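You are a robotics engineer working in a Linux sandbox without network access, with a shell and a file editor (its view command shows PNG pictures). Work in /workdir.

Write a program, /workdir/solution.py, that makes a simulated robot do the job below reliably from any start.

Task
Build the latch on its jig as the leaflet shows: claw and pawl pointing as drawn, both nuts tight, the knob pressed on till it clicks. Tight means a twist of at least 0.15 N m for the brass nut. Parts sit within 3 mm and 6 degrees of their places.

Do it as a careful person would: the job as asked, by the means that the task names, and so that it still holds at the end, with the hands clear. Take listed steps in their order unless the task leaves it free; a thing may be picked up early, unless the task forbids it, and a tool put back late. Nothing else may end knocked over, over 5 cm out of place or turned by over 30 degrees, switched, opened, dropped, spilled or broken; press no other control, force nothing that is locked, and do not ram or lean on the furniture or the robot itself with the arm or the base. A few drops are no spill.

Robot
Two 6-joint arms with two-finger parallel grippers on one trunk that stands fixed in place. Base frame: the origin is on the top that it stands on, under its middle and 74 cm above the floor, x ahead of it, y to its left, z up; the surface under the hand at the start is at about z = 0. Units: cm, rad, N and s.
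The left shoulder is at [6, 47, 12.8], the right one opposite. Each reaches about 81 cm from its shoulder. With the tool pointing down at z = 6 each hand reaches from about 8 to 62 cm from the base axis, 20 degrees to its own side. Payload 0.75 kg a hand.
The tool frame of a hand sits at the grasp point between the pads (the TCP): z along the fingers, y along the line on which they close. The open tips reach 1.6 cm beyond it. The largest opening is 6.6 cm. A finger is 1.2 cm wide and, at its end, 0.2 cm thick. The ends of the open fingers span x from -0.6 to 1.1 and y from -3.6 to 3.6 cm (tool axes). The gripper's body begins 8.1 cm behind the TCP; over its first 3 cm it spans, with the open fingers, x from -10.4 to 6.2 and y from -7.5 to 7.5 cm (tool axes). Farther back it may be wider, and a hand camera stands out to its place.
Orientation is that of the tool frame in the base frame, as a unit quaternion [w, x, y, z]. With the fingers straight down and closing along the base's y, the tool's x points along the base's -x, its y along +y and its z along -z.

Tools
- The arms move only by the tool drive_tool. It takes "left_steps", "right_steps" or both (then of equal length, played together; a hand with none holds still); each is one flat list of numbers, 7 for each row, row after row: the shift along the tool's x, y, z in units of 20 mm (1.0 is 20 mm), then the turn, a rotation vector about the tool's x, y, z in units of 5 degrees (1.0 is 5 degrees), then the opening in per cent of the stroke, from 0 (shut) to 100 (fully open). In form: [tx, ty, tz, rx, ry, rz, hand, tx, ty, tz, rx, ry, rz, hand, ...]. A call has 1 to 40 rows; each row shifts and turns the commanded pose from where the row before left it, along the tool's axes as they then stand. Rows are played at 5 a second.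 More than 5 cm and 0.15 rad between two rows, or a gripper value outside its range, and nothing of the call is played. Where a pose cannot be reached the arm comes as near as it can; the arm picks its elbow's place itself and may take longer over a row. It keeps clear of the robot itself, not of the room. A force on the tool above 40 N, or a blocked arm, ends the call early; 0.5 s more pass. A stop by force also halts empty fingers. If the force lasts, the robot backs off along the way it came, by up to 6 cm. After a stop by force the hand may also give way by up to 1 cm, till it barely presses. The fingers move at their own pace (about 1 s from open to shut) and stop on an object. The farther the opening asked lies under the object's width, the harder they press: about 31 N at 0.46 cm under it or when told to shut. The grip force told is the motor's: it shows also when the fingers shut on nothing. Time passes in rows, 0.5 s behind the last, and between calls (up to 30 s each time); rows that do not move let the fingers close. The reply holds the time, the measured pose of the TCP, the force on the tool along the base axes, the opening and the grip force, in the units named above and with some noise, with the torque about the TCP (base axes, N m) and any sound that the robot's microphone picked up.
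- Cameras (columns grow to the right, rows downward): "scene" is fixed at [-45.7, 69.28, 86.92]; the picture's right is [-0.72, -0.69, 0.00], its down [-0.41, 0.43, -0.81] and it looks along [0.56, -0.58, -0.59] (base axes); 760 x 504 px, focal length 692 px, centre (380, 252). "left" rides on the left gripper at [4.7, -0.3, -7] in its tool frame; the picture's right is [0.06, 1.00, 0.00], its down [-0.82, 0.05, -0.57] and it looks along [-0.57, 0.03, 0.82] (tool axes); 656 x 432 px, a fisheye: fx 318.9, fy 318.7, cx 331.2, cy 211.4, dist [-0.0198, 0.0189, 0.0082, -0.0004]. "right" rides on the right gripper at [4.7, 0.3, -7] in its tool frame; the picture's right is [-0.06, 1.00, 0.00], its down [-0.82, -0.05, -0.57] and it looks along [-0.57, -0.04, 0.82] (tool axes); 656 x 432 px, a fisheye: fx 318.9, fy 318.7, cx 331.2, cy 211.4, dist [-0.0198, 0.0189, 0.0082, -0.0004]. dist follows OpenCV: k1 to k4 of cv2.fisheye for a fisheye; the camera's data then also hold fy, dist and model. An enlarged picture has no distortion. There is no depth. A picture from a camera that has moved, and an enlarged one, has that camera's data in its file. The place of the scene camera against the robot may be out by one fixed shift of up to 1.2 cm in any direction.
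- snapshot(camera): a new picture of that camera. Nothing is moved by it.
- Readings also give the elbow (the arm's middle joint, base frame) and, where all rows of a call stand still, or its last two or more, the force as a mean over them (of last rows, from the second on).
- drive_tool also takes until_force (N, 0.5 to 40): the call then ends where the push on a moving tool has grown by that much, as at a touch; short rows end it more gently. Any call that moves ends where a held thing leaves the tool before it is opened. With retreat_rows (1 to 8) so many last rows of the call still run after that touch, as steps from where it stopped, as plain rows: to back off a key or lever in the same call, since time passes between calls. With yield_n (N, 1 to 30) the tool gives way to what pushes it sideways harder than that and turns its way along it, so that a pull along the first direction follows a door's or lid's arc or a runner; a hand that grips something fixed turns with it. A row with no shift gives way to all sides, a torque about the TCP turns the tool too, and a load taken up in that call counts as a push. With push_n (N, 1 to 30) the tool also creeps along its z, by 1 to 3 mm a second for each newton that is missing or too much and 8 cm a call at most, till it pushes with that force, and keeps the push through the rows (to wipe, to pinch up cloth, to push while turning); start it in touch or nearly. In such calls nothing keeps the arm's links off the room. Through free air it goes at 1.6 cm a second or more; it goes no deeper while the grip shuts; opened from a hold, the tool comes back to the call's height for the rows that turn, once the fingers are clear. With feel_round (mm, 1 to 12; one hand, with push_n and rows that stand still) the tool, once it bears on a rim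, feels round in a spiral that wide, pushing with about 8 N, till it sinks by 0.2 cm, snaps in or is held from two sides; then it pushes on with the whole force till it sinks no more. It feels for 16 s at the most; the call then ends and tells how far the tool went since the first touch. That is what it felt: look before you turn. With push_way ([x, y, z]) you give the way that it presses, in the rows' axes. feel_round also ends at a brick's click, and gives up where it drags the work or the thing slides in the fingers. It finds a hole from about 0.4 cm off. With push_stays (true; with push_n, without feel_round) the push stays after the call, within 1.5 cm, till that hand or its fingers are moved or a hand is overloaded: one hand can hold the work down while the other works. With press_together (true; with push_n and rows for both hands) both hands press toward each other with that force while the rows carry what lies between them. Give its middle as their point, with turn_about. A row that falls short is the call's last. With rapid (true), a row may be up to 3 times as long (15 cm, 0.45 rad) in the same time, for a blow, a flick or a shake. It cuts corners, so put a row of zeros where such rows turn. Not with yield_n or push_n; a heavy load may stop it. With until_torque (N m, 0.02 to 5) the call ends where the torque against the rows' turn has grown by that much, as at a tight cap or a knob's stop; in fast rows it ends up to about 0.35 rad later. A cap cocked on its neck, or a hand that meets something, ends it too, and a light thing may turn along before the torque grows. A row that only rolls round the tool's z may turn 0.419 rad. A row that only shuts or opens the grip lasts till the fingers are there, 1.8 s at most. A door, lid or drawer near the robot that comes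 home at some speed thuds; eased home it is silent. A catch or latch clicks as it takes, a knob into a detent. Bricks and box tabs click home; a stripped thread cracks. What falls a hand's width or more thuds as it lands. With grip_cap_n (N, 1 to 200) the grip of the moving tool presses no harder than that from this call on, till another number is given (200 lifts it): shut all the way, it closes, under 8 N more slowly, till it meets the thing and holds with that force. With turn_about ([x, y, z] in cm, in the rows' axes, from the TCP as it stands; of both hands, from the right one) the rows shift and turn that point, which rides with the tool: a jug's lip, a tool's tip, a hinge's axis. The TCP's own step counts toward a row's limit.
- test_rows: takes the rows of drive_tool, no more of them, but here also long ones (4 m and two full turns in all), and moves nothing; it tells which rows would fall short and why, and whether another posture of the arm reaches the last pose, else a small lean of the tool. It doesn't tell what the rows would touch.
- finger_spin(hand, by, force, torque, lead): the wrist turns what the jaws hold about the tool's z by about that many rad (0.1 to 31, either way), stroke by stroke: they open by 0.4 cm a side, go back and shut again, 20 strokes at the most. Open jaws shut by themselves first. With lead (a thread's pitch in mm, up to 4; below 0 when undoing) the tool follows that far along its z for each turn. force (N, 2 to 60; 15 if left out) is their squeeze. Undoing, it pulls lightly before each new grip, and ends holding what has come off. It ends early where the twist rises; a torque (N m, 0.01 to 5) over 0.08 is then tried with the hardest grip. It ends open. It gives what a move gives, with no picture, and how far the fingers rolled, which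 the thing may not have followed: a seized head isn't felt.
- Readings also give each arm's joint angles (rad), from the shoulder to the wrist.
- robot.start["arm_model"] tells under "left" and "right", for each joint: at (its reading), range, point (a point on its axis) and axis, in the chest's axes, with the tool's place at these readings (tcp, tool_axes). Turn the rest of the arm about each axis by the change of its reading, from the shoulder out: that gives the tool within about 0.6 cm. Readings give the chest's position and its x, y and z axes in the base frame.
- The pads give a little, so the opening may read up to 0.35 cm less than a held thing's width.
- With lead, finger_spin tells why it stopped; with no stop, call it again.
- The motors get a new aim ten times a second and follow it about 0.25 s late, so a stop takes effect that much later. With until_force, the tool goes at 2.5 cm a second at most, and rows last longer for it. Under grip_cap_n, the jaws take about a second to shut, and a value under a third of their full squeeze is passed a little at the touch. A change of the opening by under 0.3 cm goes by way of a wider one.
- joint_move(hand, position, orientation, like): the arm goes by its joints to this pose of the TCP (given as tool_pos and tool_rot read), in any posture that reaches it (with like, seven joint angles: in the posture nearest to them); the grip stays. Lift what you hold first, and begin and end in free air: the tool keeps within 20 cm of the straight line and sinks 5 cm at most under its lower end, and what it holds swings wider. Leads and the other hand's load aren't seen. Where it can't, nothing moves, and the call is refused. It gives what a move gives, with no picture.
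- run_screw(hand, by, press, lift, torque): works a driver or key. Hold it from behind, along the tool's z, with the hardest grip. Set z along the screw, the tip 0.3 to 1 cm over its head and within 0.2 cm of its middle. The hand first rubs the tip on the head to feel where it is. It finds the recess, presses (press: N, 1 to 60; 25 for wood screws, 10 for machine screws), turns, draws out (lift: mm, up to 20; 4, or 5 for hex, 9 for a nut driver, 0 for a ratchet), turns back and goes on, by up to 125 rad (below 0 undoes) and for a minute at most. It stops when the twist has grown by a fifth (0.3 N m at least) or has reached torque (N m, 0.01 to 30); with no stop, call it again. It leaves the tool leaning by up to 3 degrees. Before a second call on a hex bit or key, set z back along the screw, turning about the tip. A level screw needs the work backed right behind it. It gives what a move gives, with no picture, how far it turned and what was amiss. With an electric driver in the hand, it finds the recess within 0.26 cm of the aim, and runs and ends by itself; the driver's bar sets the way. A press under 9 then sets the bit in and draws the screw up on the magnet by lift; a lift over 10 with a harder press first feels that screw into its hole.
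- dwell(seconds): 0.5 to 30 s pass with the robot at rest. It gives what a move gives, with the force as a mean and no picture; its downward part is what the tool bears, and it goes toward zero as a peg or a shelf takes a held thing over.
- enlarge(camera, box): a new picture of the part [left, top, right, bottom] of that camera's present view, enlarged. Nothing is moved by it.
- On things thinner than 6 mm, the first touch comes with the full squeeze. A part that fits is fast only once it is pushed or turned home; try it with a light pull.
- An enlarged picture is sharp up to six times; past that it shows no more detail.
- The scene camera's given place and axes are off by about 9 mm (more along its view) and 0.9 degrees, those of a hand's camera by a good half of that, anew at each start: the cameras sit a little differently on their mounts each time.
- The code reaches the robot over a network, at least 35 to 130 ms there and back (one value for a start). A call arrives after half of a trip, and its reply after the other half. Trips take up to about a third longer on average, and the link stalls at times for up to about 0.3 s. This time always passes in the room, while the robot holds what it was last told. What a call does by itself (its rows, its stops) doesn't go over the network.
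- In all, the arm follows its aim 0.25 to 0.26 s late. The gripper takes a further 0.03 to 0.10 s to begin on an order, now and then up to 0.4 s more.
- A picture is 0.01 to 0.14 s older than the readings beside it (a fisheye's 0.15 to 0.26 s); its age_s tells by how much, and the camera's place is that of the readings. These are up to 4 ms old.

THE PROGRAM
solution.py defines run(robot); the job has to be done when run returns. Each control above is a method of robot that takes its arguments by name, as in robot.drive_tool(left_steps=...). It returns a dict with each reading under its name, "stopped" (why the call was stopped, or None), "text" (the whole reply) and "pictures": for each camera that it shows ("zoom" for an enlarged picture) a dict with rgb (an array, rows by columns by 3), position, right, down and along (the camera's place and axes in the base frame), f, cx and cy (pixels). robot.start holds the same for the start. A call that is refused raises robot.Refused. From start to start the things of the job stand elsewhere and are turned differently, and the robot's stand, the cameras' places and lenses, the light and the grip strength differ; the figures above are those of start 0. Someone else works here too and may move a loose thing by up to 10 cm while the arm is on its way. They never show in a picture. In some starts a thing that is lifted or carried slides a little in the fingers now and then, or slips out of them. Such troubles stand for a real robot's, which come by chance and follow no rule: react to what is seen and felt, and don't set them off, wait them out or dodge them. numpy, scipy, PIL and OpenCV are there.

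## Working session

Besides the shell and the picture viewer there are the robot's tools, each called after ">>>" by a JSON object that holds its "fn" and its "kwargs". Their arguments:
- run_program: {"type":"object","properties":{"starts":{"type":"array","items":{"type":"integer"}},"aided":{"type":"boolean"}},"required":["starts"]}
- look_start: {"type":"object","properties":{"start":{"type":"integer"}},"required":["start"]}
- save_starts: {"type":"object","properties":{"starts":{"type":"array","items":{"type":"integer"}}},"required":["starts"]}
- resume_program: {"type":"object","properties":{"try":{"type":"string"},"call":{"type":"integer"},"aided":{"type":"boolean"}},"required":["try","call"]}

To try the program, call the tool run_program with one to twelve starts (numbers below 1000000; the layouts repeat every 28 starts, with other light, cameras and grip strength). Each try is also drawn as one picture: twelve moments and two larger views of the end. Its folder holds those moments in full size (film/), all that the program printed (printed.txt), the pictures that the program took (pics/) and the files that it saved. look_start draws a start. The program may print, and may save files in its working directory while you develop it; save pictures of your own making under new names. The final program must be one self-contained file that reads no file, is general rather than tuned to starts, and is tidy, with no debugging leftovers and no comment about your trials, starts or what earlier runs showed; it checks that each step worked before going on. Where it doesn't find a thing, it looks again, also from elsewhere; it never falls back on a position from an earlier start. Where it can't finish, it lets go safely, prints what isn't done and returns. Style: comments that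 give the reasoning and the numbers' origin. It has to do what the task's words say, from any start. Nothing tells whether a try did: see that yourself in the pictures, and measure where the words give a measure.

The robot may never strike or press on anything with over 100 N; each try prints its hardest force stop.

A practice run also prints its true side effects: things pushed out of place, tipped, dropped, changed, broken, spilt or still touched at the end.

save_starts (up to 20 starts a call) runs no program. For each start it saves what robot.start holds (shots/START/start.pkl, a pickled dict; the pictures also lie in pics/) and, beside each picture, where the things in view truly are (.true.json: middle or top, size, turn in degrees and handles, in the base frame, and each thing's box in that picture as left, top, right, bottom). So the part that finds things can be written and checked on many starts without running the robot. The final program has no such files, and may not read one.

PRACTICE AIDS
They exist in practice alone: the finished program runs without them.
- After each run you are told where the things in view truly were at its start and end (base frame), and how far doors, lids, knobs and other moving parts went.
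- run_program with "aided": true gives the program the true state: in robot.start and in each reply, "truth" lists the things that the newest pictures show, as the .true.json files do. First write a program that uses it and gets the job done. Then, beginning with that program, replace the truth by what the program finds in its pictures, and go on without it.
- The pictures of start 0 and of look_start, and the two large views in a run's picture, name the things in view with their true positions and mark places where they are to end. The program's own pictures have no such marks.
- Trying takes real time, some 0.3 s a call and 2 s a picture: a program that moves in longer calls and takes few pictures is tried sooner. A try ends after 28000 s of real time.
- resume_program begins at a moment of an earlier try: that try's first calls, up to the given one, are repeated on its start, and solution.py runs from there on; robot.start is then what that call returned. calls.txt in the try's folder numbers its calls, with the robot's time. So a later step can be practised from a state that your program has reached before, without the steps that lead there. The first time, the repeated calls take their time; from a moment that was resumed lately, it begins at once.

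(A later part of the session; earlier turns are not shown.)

```bash
cd /workdir; cat src/e_filter.py src/f_room.py
```

```text
# ----------------------------------------------------------------------------------------------
# What is known. The joints' readings are off by degrees, but steadily so: one Kalman filter holds
# these errors together with the poses of all things, and every picture improves them all.
# ----------------------------------------------------------------------------------------------
# Spread of the joints' offsets (rad), of their give (rad per N m) and of a camera on its mount.
ARM_ERRORS = np.r_[np.radians([0.6, 0.7, 0.7, 2.5, 2.0, 2.0]), 1e-6, 0.002, 0.002, 0.002, 0.002, 1e-6,
                   [6.0] * 3, [0.008] * 3]
ARM_DRIFT = np.r_[np.radians([0.03, 0.03, 0.03, 0.1, 0.1, 0.1]), np.zeros(12)]  # from one posture to a far one


class Thing:
    """`local` is its pose on its holder: a hand, another thing, or None for the table."""

    def __init__(self, kind, shape=None):
        self.kind, self.shape = kind, shape or SHAPES[kind]
        self.dots = self.shape.dots(max(4.0, self.shape.radius() / 12))
        self.holder, self.local = None, np.eye(4)

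    @property
    def T(self):
        return self.holder.T @ self.local if self.holder else self.local

    def middle(self):
        return apply(self.T, self.shape.middle())

    def nudge(self, change):
        self.local = self.local @ untwist(change)


class Filter:
    def __init__(self, arms):
        self.rows, self.P = {}, np.zeros((0, 0))
        self.last_seen_from = {arm: arm.q for arm in arms}
        for arm in arms:
            self.reset(arm, np.diag(ARM_ERRORS ** 2))

    def reset(self, entry, covariance):
        if entry not in self.rows:
            self.rows[entry] = slice(len(self.P), len(self.P) + len(covariance))
            self.P = block_diag(self.P, covariance)
        rows = self.rows[entry]
        self.P[rows], self.P[:, rows] = 0, 0
        self.P[rows, rows] = covariance

    def put(self, thing, holder, local, mm, degrees):
        """Say anew where a thing is on its holder, and how well that is known along the holder's axes."""
        thing.holder, thing.local = holder, local
        self.reset(thing, spread(local, thing.shape.middle(), mm, degrees))

    def loosen(self, thing, mm, degrees, about=None):
        """The thing may have moved on its holder by this much, turning about that point of it."""
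        rows = self.rows[thing]
        self.P[rows, rows] += spread(thing.local, thing.shape.middle() if about is None else about, mm, degrees)

    def drift(self, arm, amount):
        rows = self.rows[arm]
        self.P[rows, rows] += np.diag(ARM_DRIFT ** 2) * amount

    def slopes(self, entry):
        """The twist, in the base frame, of a thing or a tool for a unit change of each unknown."""
        J = np.zeros((6, len(self.P)))
        while isinstance(entry, Thing):
            J[:, self.rows[entry]] = adjoint(entry.T)
            entry = entry.holder
        if entry:
            J[:, self.rows[entry]] = np.c_[entry.slopes(), np.zeros((6, 6))]
        return J

    def hand_over(self, thing, holder):
        """The thing stays where it is but goes with another holder from now on."""
        T, F = thing.T, np.eye(len(self.P))
        F[self.rows[thing]] = adjoint(inv(T)) @ (self.slopes(thing) - self.slopes(holder))
        self.P = F @ self.P @ F.T
        thing.holder, thing.local = holder, inv(holder.T) @ T if holder else T

    def doubt(self, thing, against):
        """The spread (mm) of the thing's middle against another thing or a hand, in its worst direction."""
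        J = (adjoint(inv(pose(thing.middle()))) @ (self.slopes(thing) - self.slopes(against)))[:3]
        return math.sqrt(np.linalg.eigvalsh(J @ self.P @ J.T)[-1])

    def begin_view(self, arm, picture):
        self.drift(arm, min(np.abs(arm.q - self.last_seen_from[arm]).sum(), 1.0))
        self.last_seen_from[arm] = arm.q
        view = View(picture)
        view.T = arm.camera(view.told)
        return view

    def expect(self, arm, view, thing):
        """How the thing's pose in the picture depends on the unknowns, and how uncertain it is."""
        camera = self.slopes(arm)
        camera[:, self.rows[arm].stop - 6:self.rows[arm].stop] = adjoint(view.T)
        J = adjoint(inv(thing.T)) @ (self.slopes(thing) - camera)
        # The readings are steady to 0.1 mm. A size is good to as much and half a pixel, which tells on distance.
        ray = thing.middle() - view.T[:3, 3]
        axes = Rotation.align_vectors([ray], [UP])[0].as_matrix()
        along = 0.1 + math.hypot(0.1, 0.5 / view.scale(thing.middle())) * np.linalg.norm(ray) / thing.shape.radius()
        return J, J @ self.P @ J.T + spread(thing.T, thing.shape.middle(), (0.1, 0.1, along), 0.15, axes)

    def observe(self, arm, view, thing, others=(), least=0.55):
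        """Find the thing in the picture. If enough of its edges are there, learn from it and say True."""
        others = [other for other in others if other is not thing]
        J, S = self.expect(arm, view, thing)
        trace = locate(view, thing.shape, thing.T, S, others)
        if trace.support() < least or trace.shown < 0.12 or surprise(thing.T, trace.body.T, S) > 40:
            return False
        # The slopes hold for small changes only, so after a first step the fit is made again from there.
        seen = inv(view.T) @ trace.body.T
        self.correct(self.P @ J.T @ np.linalg.solve(S, twist(inv(thing.T) @ trace.body.T)), arm, view)
        step = twist(inv(thing.T) @ view.T @ seen)
        if np.linalg.norm(step[:3]) > 0.5:
            J, S = self.expect(arm, view, thing)
            trace = fit(view, Body(thing.shape, view.T @ seen), thing.T, S, others, 4)
            self.correct(self.P @ J.T @ np.linalg.solve(S, twist(inv(thing.T) @ trace.body.T)), arm, view)
            seen = inv(view.T) @ trace.body.T
        trace.body.T = view.T @ seen
        H, PJ = trace.pull(2.5)[0], self.P @ J.T
        self.P -= PJ @ np.linalg.solve(np.eye(6) + H @ S, H) @ PJ.T
        self.P = (self.P + self.P.T) / 2
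        return True

    def correct(self, change, arm, view):
        for entry, rows in self.rows.items():
            entry.nudge(change[rows])
        view.T = arm.camera(view.told)


# ----------------------------------------------------------------------------------------------
# Moving and looking about without touching anything.
# ----------------------------------------------------------------------------------------------
MAST = np.array([(0, 0, 35, 62)] + [(0, 0, z, 42) for z in range(90, 700, 40)], float)  # balls
WALL = 690.0  # the arms stay in front of this x


def finger_gap(points, inner, outer):
    """The least distance of balls (in the tool's frame) from fingers that sweep between two openings."""
    x, y, z, radius = points.T
    back = TIP - z  # the wedges thicken and widen by these slopes towards the palm
    planes = [z - TIP - 0.8, -60 - z, 0.94 * (-1.2 - 0.36 * back - x), 0.97 * (x - 8.8 - 0.3 * back),
              inner / 2 - np.abs(y), 0.92 * (np.abs(y) - outer / 2 - 1.6 - 0.43 * back)]
    return (np.max(planes, axis=0) - radius).min()


class Room:
    """The arms and all things found so far."""

    def __init__(self, robot):
        self.robot = robot
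        self.arms = [Arm(robot, 'left'), Arm(robot, 'right')]
        self.filter = Filter(self.arms)
        self.things = []

    def other(self, arm):
        return self.arms[arm is self.arms[0]]

    def obstacles(self, arm, ignore=(), parked=False):
        """All that this arm must not touch, as balls; the other arm is taken as it stands, or as parked."""
        other = self.other(arm)
        own = np.vstack([other.foot(), other.balls(other.tucked(0) if parked else other.q, STROKE)[0]])
        things = [apply(thing.T, thing.dots) for thing in self.things if thing not in ignore and thing is not arm.load]
        return np.vstack([MAST, own + [0, 0, 0, 10]] + [np.insert(dots, 3, 0, axis=1) for dots in things])

    @staticmethod
    def gap(arm, q, obstacles, inner, outer):
        """How far the arm stays from everything. The fingers may pass closer than the rest of it."""
        balls, T = arm.balls(q, outer)
        hand, foot = balls[8:], arm.foot()
        body = min((cdist(balls[:, :3], obstacles[:, :3]) - balls[:, 3:] - obstacles[:, 3]).min(),
                   (cdist(hand[:, :3], foot[:, :3]) - hand[:, 3:] - foot[:, 3]).min(),
                   (balls[:, 2] - balls[:, 3]).min(), WALL - (balls[:, 0] + balls[:, 3]).max())
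        folded = cdist(hand[5:8, :3], balls[5:7, :3]).min() - 60  # the cameras against the forearm
        fingers = finger_gap(np.c_[apply(inv(T), obstacles[:, :3]), obstacles[:, 3]], inner, outer)
        return min(body - 3, 3 * folded, fingers)

    def gap_under_way(self, arm, q, obstacles):
        T = arm.pose_at(q)
        gap = min(self.gap(arm, q, obstacles, 0, arm.opening), apply(T, (0, 0, TIP))[2] - 20)
        if arm.load:
            dots = apply(T @ arm.load.local, arm.load.dots)
            gap = min(gap, dots[:, 2].min(), (cdist(dots, obstacles[:, :3]) - obstacles[:, 3]).min())
        return gap

    def route(self, arm, goal):
        """The most direct way to a posture that keeps 2 cm clear, or as clear as its ends are."""
        obstacles, start = self.obstacles(arm), arm.wanted
        wanted = min([20.0] + [self.gap_under_way(arm, q, obstacles) - 1.5 for q in (start, goal)])

        def detours(q):
            lifted = [arm.joints_for(raised(arm.pose_at(q), mm), slack=0.05) for mm in (30, 70, 130)]
            return [[]] + [[up] for up in lifted if up is not None] + [
                [up for up in lifted[:1] if up is not None] + [arm.tucked(q[0], q[5])]]

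        paths = []
        for out, back in itertools.product(detours(start), detours(goal)):
            stops = [start] + out + back[::-1] + [goal]
            paths.append([q for pair in itertools.pairwise(stops) for q in arm.between(*pair)])
        best_gap, best = 0.0, None
        for path in sorted(paths, key=len):
            gap = math.inf
            for a, b in itertools.pairwise([start] + path):
                gap = min(gap, *(self.gap_under_way(arm, q, obstacles) for q in ((a + b) / 2, b)))
                if gap <= min(best_gap, wanted):
                    break
            if gap > wanted:
                return path
            if gap > best_gap:
                best_gap, best = gap, path
        if best is None:
            raise Trouble(f'the {arm.side} hand has no free way')
        return best

    def travel(self, arm, goal):
        """Go to a posture through free air, with the other arm out of the way."""
        other = self.other(arm)
        if np.abs(other.wanted - other.tucked(0)).max() > 0.1 and np.abs(goal - arm.tucked(0)).max() > 0.1:
            self.park(other)
        for attempts_left in (2, 1, 0):
            try:
                if not arm.aim_known:
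                    arm.restate_aim()
                arm.follow(self.route(arm, goal), rest=2)
                return arm.learn_lag(0.4)
            except Stopped:
                # The joints' friction alone can read as a force, so the move gets another go.
                if not attempts_left:
                    raise

    def park(self, arm):
        self.travel(arm, arm.tucked(0))

    # --- Looking

    def viewpoint(self, arm, point, distance, slants=(20, 10, 30, 40), bearings=range(0, 360, 20)):
        """The nearest free posture whose camera looks at the point, slanting from the vertical by so much."""
        obstacles = self.obstacles(arm, parked=True)
        for slant in slants:
            postures = []
            for bearing in bearings:
                camera = shift(*point) @ turn('z', bearing - 90) @ turn('x', 180 + slant) @ shift(0, 0, -distance)
                postures.append(arm.joints_for(camera @ turn('z', 180) @ inv(arm.camera_mount)))
            for q in sorted((q for q in postures if q is not None), key=lambda q: np.linalg.norm(q - arm.wanted)):
                if self.gap_under_way(arm, q, obstacles) > 25:
                    return q
        return None

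    def picture(self, arm, point, radius):
        """An enlarged picture of what lies within that radius of the point."""
        lens = self.robot.start['pictures'][arm.side]
        size = np.array(lens['rgb'].shape[1::-1])
        x, y, z = apply(inv(arm.T @ arm.camera_mount @ untwist(arm.errors[12:])), point)
        # In a fisheye the distance from the centre is the focal length times the angle.
        centre = (lens['cx'], lens['cy']) + lens['f'] * math.atan2(math.hypot(x, y), z) * unit(np.array([x, y]))
        half = int(np.clip(lens['f'] * math.atan2(radius, math.hypot(x, y, z)), 55, 190))
        centre = np.clip(centre, half + 1, size - half - 1).astype(int)
        reply = self.robot.enlarge(camera=arm.side, box=np.r_[centre - half, centre + half].tolist())
        return self.filter.begin_view(arm, reply['pictures']['zoom'])

    def in_front(self, arm):
        """All that may hide something in this arm's pictures."""
        return self.things + [Body(fingers_shape(arm.opening, slack=0.7), arm.T)]

    def see(self, arm, view, thing, least=0.55):
        return self.filter.observe(arm, view, thing, self.in_front(arm), least)

    def see_fingers(self, arm):
        """The open fingers show how the camera sits on its mount."""
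        fingers = Thing('fingers', fingers_shape(arm.opening))
        self.filter.put(fingers, arm, np.eye(4), 0.2, 0.2)
        return self.filter.observe(arm, self.picture(arm, apply(arm.T, (4, 0, 0)), 50), fingers, least=0.75)
```

```bash
cd /workdir; cat src/g_find.py dev/log.py dev/exp4.py dev/mv.py dev/sv.py
```

```text
# ----------------------------------------------------------------------------------------------
# Finding the things: patches of the right colour say where to try a shape, its edges say whether it is there.
# ----------------------------------------------------------------------------------------------
class Kind(NamedTuple):
    colour: str
    count: int
    period: float = 360.0  # the turn after which it looks the same; 0 if it is round
    propped: bool = False  # it may lie on a rest, or lean on one


KINDS = {  # each before those that it may lie on
    'jig': Kind('grey', 1), 'bracket': Kind('grey', 1, propped=True), 'strap': Kind('blue', 1, 180, True),
    'bracket rest': Kind('grey', 1, 180), 'pawl': Kind('grey', 1), 'claw': Kind('brass', 1),
    'bolt': Kind('grey', 2, 60), 'nut': Kind('brass', 2, 0), 'knob': Kind('red', 1, 0),
}
TABLE = (20, 640, -620, 520)  # x from, to, y from, to: all of it that the arms can reach


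def turns(kind, step):
    period = KINDS[kind].period
    return np.arange(0, period, step) if period else [0.0]


def lying_doubt(kind, mm, degrees):
    """How well a thing on the table is known: its place and turn by so much, its height and lean by its kind."""
    height, lean = (5.0, 6.0) if KINDS[kind].propped else (0.1, 0.15)
    return (mm, mm, height), (lean, lean, degrees if KINDS[kind].period else 0.1)


def fills(view, body, colour, blind):
    """Whether the body's visible outline holds its colour, with little more of that round it."""
    scale = view.scale(apply(body.T, body.shape.middle()))
    outline, mask = view.silhouette(body), view.colours()[colour][~blind]
    inside, round_it = outline[~blind], (grown(outline, 4 * scale) & ~grown(outline, 1.5 * scale))[~blind]
    return (inside.sum() > 0.3 * outline.sum() and mask[inside].mean() > 0.5
            and mask[round_it].sum() < 0.3 * round_it.sum())


class Finder(Room):
    def known(self, kind):
        return [thing for thing in self.things if thing.kind == kind]

    def missing(self, kinds):
        return [kind for kind in kinds if len(self.known(kind)) < KINDS[kind].count]

    def add(self, kind, T, mm, degrees):
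        thing = Thing(kind)
        self.filter.put(thing, None, T, mm, degrees)
        self.things.append(thing)
        return thing

    def blind(self, arm, view, bodies):
        """The pixels that show these bodies, the robot, or nothing of the table."""
        mask = np.zeros(view.size[::-1], np.uint8)
        other = self.other(arm)
        for ball in np.vstack([MAST, arm.foot(), other.foot(), other.balls(other.q, STROKE)[0]]):
            point = apply(inv(view.T), ball[:3])
            if point[2] > 1.5 * ball[3] and view.inside(view.pixels(point), -600):
                cv2.circle(mask, view.pixels(point).astype(int).tolist(), int(view.f * ball[3] / point[2]), 1, -1)
        x, y, _ = view.on_level(np.indices(view.size).T).transpose(2, 0, 1)
        mask = (mask > 0) | (x < TABLE[0] - 40) | (x > TABLE[1] + 40) | (y < TABLE[2] - 40) | (y > TABLE[3] + 40)
        for foot in self.arms:
            mask |= np.hypot(x - foot.shoulder[0], y - foot.shoulder[1]) < 115
        for body in bodies:
            mask |= grown(view.silhouette(body), 20 if body.shape is SHAPES['leaflet'] else 5)
        return mask

    def try_patch(self, arm, view, kind, pixels, blind):
        """Fit the kind's shape to a patch; returns its pose, or None if it is something else."""
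        shape, others = SHAPES[kind], self.in_front(arm)
        height = shape.middle()[2] + REST_HEIGHT / 2 * KINDS[kind].propped
        centre = view.on_level(pixels.mean(0), height)
        guesses = [shift(*centre) @ turn('z', angle) @ shift(*-shape.middle())
                   for angle in turns(kind, np.clip(400 / shape.radius(), 5, 15))]
        if not 0.3 < len(pixels) / max(view.silhouette(Body(shape, guesses[0])).sum(), 1) < 3.5:
            return None
        doubt = spread(guesses[0], shape.middle(), (10, 10, 0.01), 1)
        traces = []
        for _, T in likeliest(view, shape, guesses, doubt, 0.7 * shape.radius() * view.scale(centre), others)[:4]:
            # The camera's own place may be out, so even what lies flat gets some freedom.
            mm, degrees = np.hypot(lying_doubt(kind, 3, 4), [[self.unsure(arm)], [self.unsure(arm) / 5]])
            traces.append(fit(view, Body(shape, T), T, spread(T, shape.middle(), mm, degrees), others, 9))
        best = max(traces, key=Trace.support)
        if best.support() > 0.55 and best.shown > 0.4 and fills(view, best.body, KINDS[kind].colour, blind):
            return best.body.T
        return None

    def unsure(self, arm):
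        """How far (mm) this arm's picture of the table may be out."""
        J = (adjoint(inv(pose(arm.T[:3, 3] * (1, 1, 0)))) @ self.filter.slopes(arm))[:3]
        return math.sqrt(np.trace(J @ self.filter.P @ J.T) / 3)

    def recognise(self, arm, view, kinds):
        """Add the things of these kinds that the picture shows and that are not known yet."""
        blind = self.blind(arm, view, self.in_front(arm))
        for kind in self.missing(kinds):
            mask = (view.colours()[KINDS[kind].colour] & ~blind).astype(np.uint8)
            count, labels, stats, _ = cv2.connectedComponentsWithStats(cv2.morphologyEx(mask, cv2.MORPH_OPEN, None))
            for label in np.flatnonzero(stats[1:, cv2.CC_STAT_AREA] > 80) + 1:
                T = self.try_patch(arm, view, kind, np.argwhere(labels == label)[:, ::-1], blind)
                if T is None:
                    continue
                if not KINDS[kind].propped:
                    middle = SHAPES[kind].middle()
                    place = view.on_level(view.project(apply(T, middle)), middle[2])
                    T = shift(*place) @ turn('z', yaw_of(T)) @ shift(*-middle)
                thing = self.add(kind, T, *lying_doubt(kind, 3 + 2 * self.unsure(arm), 3 + self.unsure(arm) / 4))
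                if not self.see(arm, view, thing):
                    self.things.remove(thing)
                elif kind == 'strap' and not self.known('strap rest'):  # all but hidden under it
                    self.add('strap rest', shift(*thing.T[:2, 3], 0) @ turn('z', yaw_of(thing.T)), 1, 1)
                blind = self.blind(arm, view, self.in_front(arm))
                if not self.missing([kind]):
                    break

    def survey(self, kinds, near, afresh=False):
        """Look over the table, outwards from that point, till these kinds are all there."""
        x0, x1, y0, y1 = TABLE
        cells = np.insert(np.mgrid[x0 + 30:x1 - 50:40, y0 + 50:y1 - 100:40].reshape(2, -1).T, 2, 0.0, axis=1)
        for x, y, radius in [(0, 0, 70)] + [(*arm.shoulder[:2], 120) for arm in self.arms]:
            cells = cells[np.hypot(cells[:, 0] - x, cells[:, 1] - y) > radius]
        for leaflet in self.known('leaflet'):
            x, y, _ = apply(inv(leaflet.T), cells).T
            cells = cells[(np.abs(x) > 220) | (y < -15)]
        while len(cells) and self.missing(kinds):
            distances = cdist(cells, cells)
            best = ((distances < 150).sum(1) - np.linalg.norm(cells - near, axis=1) / 15).argmax()
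            unseen = distances[best] > 70
            for arm in self.arms[::1 if cells[best, 1] > -20 else -1]:
                posture = self.viewpoint(arm, cells[best], *((330, (35, 25, 45)) if afresh else (400, (10, 20, 30))))
                if posture is not None:
                    self.travel(arm, posture)
                    view = self.picture(arm, cells[best], 200)
                    for jig in self.known('jig'):
                        self.see(arm, view, jig)
                    self.recognise(arm, view, KINDS if self.known('leaflet') else kinds)
                    # A place counts as seen if a part there would not be cut by the fingers or the picture's rim.
                    margin = 35 * view.scale(cells[best])
                    covered = grown(view.silhouette(Body(fingers_shape(arm.opening), arm.T)), margin)
                    pixels = view.project(cells)
                    x, y = np.clip(pixels, 0, view.size - 1).astype(int).T
                    unseen &= ~view.inside(pixels, margin) | covered[y, x]
                    break
            cells = cells[unseen]

    def learn_arm(self, arm, jig):
        """Pictures of the jig from three sides tell this arm's errors apart."""
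        x, y, _ = jig.middle() - arm.shoulder
        facing, seen = math.degrees(math.atan2(y, x)), 0
        for distance, side in ((320, 0), (230, -45), (230, 45), (260, 0), (260, -25), (260, 25)):
            posture = self.viewpoint(arm, jig.middle(), distance, (30, 40, 20), facing + side + np.array([-15, 0, 15]))
            if posture is not None:
                self.travel(arm, posture)
                seen += self.see(arm, self.picture(arm, jig.middle(), 100), jig, least=0.65)
            if seen == 3:
                return
        if seen < 2:
            raise Trouble(f'the {arm.side} hand cannot make out the jig')

    def find_leaflet(self, leaflet):
        """The leaflet matters as an obstacle only, so it is fitted on its own, whole in one picture."""
        guess, shape = leaflet.T, leaflet.shape
        doubt = spread(guess, (0, 0, 0), (20, 40, 1), (0.7, 0.7, 3))
        for arm in self.arms[::1 if guess[1, 3] > -30 else -1]:
            posture = self.viewpoint(arm, leaflet.middle(), 400, (55, 45, 65), range(-50, 51, 10))
            if posture is not None:
                self.travel(arm, posture)
                view = self.picture(arm, leaflet.middle(), 300)
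                trace = locate(view, shape, guess, doubt, self.in_front(arm)[-1:])
                if trace.support() > 0.7:
                    leaflet.local = trace.body.T
                    return

    def get_bearings(self):
        for arm in self.arms[::-1]:
            self.park(arm)
            if not self.see_fingers(arm):
                self.travel(arm, arm.tucked(0.4))
                self.see_fingers(arm)
        for afresh in (False, True):
            self.survey(['jig'], near=(330, 0, 0), afresh=afresh)
        if not self.known('jig'):
            raise Trouble('the jig is not to be found')
        jig = self.known('jig')[0]
        leaflet = self.add('leaflet', jig.T @ shift(0, 125, 0), 1, 1)  # it stands behind the jig
        self.learn_arm(self.arms[0], jig)
        self.learn_arm(self.arms[1], jig)
        self.find_leaflet(leaflet)
        self.survey([kind for kind in KINDS if kind != 'bracket rest'], near=jig.middle())
        return jig


# ---- dev tail
import pickle, time, os
np.set_printoptions(precision=2, suppress=True, linewidth=170)
DEV = dict(n=0, last=None, robot=None, clock=0, truth=None)
def say(*a):
    with open('log.txt', 'a') as f: print('%5.0f' % DEV['clock'], *a, file=f)
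def overlay(view, traces, name):
    im = view.rgb.copy()
    for t in traces:
        if not len(t.points): continue
        at, _ = t.place()
        good = (np.clip(2.5*t.strength,0,1)*(np.abs(t.misses()) < max(1.1, 0.3*t.scale)) > .5) if hasattr(t,'strength') else np.zeros(len(at),bool)
        for p, g in zip(at, good): cv2.circle(im, (int(p[0]*16), int(p[1]*16)), 10, (0,255,0) if g else (255,0,255), -1, cv2.LINE_AA, 4)
    cv2.imwrite(name, im[..., ::-1], [cv2.IMWRITE_JPEG_QUALITY, 88])
_locate = locate
def locate(view, shape, expected, cov, others=()):
    t = _locate(view, shape, expected, cov, others)
    DEV['last'] = (t, t.support(), surprise(expected, t.body.T, cov), apply(t.body.T, shape.middle()) - apply(expected, shape.middle()), np.degrees(twist(t.body.T @ inv(expected))[3:]))
    DEV['frozen'] = (inv(view.T) @ t.body.T)
    return t
_observe = Filter.observe
def observe(self, arm, view, thing, others=(), least=0.55):
    ok = _observe(self, arm, view, thing, others, least)
    t, sup, sur, d, r = DEV['last']
    if t.shown < .05: return ok
    if not ok: t.body.T = view.T @ DEV['frozen']
    if not hasattr(view, 'no'): DEV['n'] += 1; view.no = DEV['n']; view.traces = []
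    view.traces.append((t, inv(view.T) @ t.body.T))
    for tt, Z in view.traces: tt.body.T = view.T @ Z
    if DEV.get('save', True): overlay(view, [x[0] for x in view.traces], 'v%03d.jpg' % view.no)
    say('  v%d %s %s %s sup %.2f shown %.2f sur %.0f' % (view.no, arm.side[0], thing.kind, 'ok' if ok else 'NO', sup, t.shown, sur), d, r)
    return ok
Filter.observe = observe
_call = Arm.call
def call(self, control, **kw):
    r = _call(self, control, **kw); DEV['clock'] = r['clock']; DEV['calls'] = DEV.get('calls', 0) + 1; DEV['reply'] = r
    if r['stopped'] or control not in ('drive_tool', 'joint_move') or 'click' in r['text'] or 'thud' in r['text'] or 'sound' in r['text'] or 'short' in r['text']: say('  !', control, r['stopped'], '|', ' / '.join(l for l in r['text'].split('\n') if not l.startswith(('left_', 'right_', 'chest', 'clock')))[:400])
    return r
Arm.call = call

_follow = Arm.follow
MOVES = []
def follow(self, path, push=0.0, rest=0):
    r = _follow(self, path, push, rest)
    if len(path): MOVES.append(dict(side=self.side, aim=self.aim, q=self.q, wanted=self.wanted, heading=self.heading, push=push, w=self.weight_torques(self.q), force=self.force, load=self.load and self.load.kind, n=len(path), clock=r['clock']))
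    return r
Arm.follow = follow
def run(robot):
    room = Room(robot); L, R = room.arms; F = room.filter; log = []
    for a in (R, L):
        room.park(a); room.see_fingers(a)
    lf = [t for t in robot.start['truth'] if t['name'] == 'leaflet']
    lf = lf[0]['centre'] if lf else [57, 0]
    def keep(tag, a, v): log.append((tag, a.side, dict(rgb=v.rgb, f=v.f, centre=v.centre, told=v.told, T=v.T), a.q, a.opening))
    room.travel(L, room.viewpoint(L, (320, -40, 0), 400, (25, 35), range(-60, 61, 20))); v = room.picture(L, (320, -40, 0), 260); keep('first', L, v)
    jig = Thing('jig'); F.put(jig, None, shift(lf[0] * 10 - 232, lf[1] * 10, 0) @ turn('z', -90), (20, 35, .1), (.05, .05, 3))
    if not room.see(L, v, jig): return
    room.things.append(jig)
    leaf = Thing('leaflet'); F.put(leaf, None, jig.T @ shift(0, 145, 0), (15, 35, 2), (1, 1, 3)); room.see(L, v, leaf, .4); room.things.append(leaf)
    for a, ys in ((L, (320, 80)), (R, (-420, -170))):
        az = np.degrees(np.arctan2(*(jig.middle() - a.shoulder)[1::-1]))
        for dist, b in ((320, 0), (230, -45), (230, 45)):
            q = room.viewpoint(a, jig.middle(), dist, (30, 40, 20), [az + b + d for d in (-15, 0, 15)])
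            if q is None: say('no view', a.side, dist, b); continue
            room.travel(a, q); v = room.picture(a, jig.middle(), 100); room.see(a, v, jig)
        for x, y in ((400, ys[1]), (400, ys[0]), (150, ys[0]), (150, ys[1])):
            q = room.viewpoint(a, (x, y, 0), 400, (10, 20, 30))
            if q is None: say('no view', a.side, x, y); continue
            room.travel(a, q); v = room.picture(a, (x, y, 0), 200); say(a.side, x, y, a.q, (a.q - a.wanted) * 1000)
            room.see(a, v, jig); room.see(a, v, leaf, .4); keep('tile', a, v)
    c = apply(leaf.T, (0, 67, 132)); a = L if c[1] > -30 else R
    q = room.viewpoint(a, c, 360, (55, 45, 65), range(-40, 41, 10))
    if q is not None: room.travel(a, q); v = room.picture(a, c, 240); room.see(a, v, leaf, .4); keep('leaf', a, v)
    pickle.dump(MOVES, open('moves.pkl', 'wb'))
    say(jig.T[:3, 3], yaw_of(jig.T), twist(inv(jig.T) @ leaf.T))
    pickle.dump((log, jig.T, leaf.T, {a.side: a.errors for a in room.arms}), open('survey.pkl', 'wb'))
import sys,glob,cv2; sys.path.insert(0,'/workdir/dev'); from u import mont
# mv.py run-folder size cols numbers...
d=sys.argv[1]; size=int(sys.argv[2]); cols=int(sys.argv[3]); ims=[]
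ns=[]
for a in sys.argv[4:]:
    if '-' in a: x,y=map(int,a.split('-')); ns+=range(x,y+1)
    else: ns.append(int(a))
for n in ns:
    im=cv2.imread(f'/workdir/runs/{d}/v%03d.jpg'%n)
    if im is None: continue
    im=im[...,::-1].copy(); k=size/max(im.shape[:2]); im=cv2.resize(im,None,fx=k,fy=k,interpolation=cv2.INTER_AREA if k<1 else cv2.INTER_CUBIC); cv2.putText(im,str(n),(5,22),0,.7,(255,255,0),2); ims.append(im)
mont(ims,'/workdir/view/a.png',cols,gamma=.8)
import pickle,types,sys,glob,time,json
sys.path.insert(0,'/workdir/dev'); from u import mont
exec(''.join(open(f).read() for f in sorted(glob.glob('/workdir/src/[a-z]_*.py'))))
np.set_printoptions(precision=2,suppress=True,linewidth=170)
def mkview(d):
    v=View.__new__(View); v.rgb=d['rgb']; v.f=d['f']; v.centre=d['centre']; v.told=d['told']; v.T=d['T']; v.size=np.array(v.rgb.shape[1::-1]); v.cache={}; return v
def load(s):
    return pickle.load(open(glob.glob(f'/workdir/runs/01[012]_start{s}/survey.pkl')[-1],'rb'))
STARTS=(2,3,4,5,7,9,10,13,14,20,21,23)
NAMES={'latch bracket':'bracket','pivot bolt':'bolt','forked claw':'claw','latch pawl':'pawl','cover strap':'strap','brass nut':'nut','release knob':'knob'}
def truth(s):
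    th={}
    for c in ('scene','left','right'):
        for t in json.load(open(f'/workdir/shots/{s%28}/pics/000_{c}.true.json'))['things']: th[(t['name'],tuple(t['centre']))]=t
    return [(NAMES.get(t['name'],t['name']),np.array(t['centre'])*10,t['yaw'],t['tilt']) for t in th.values()]
```

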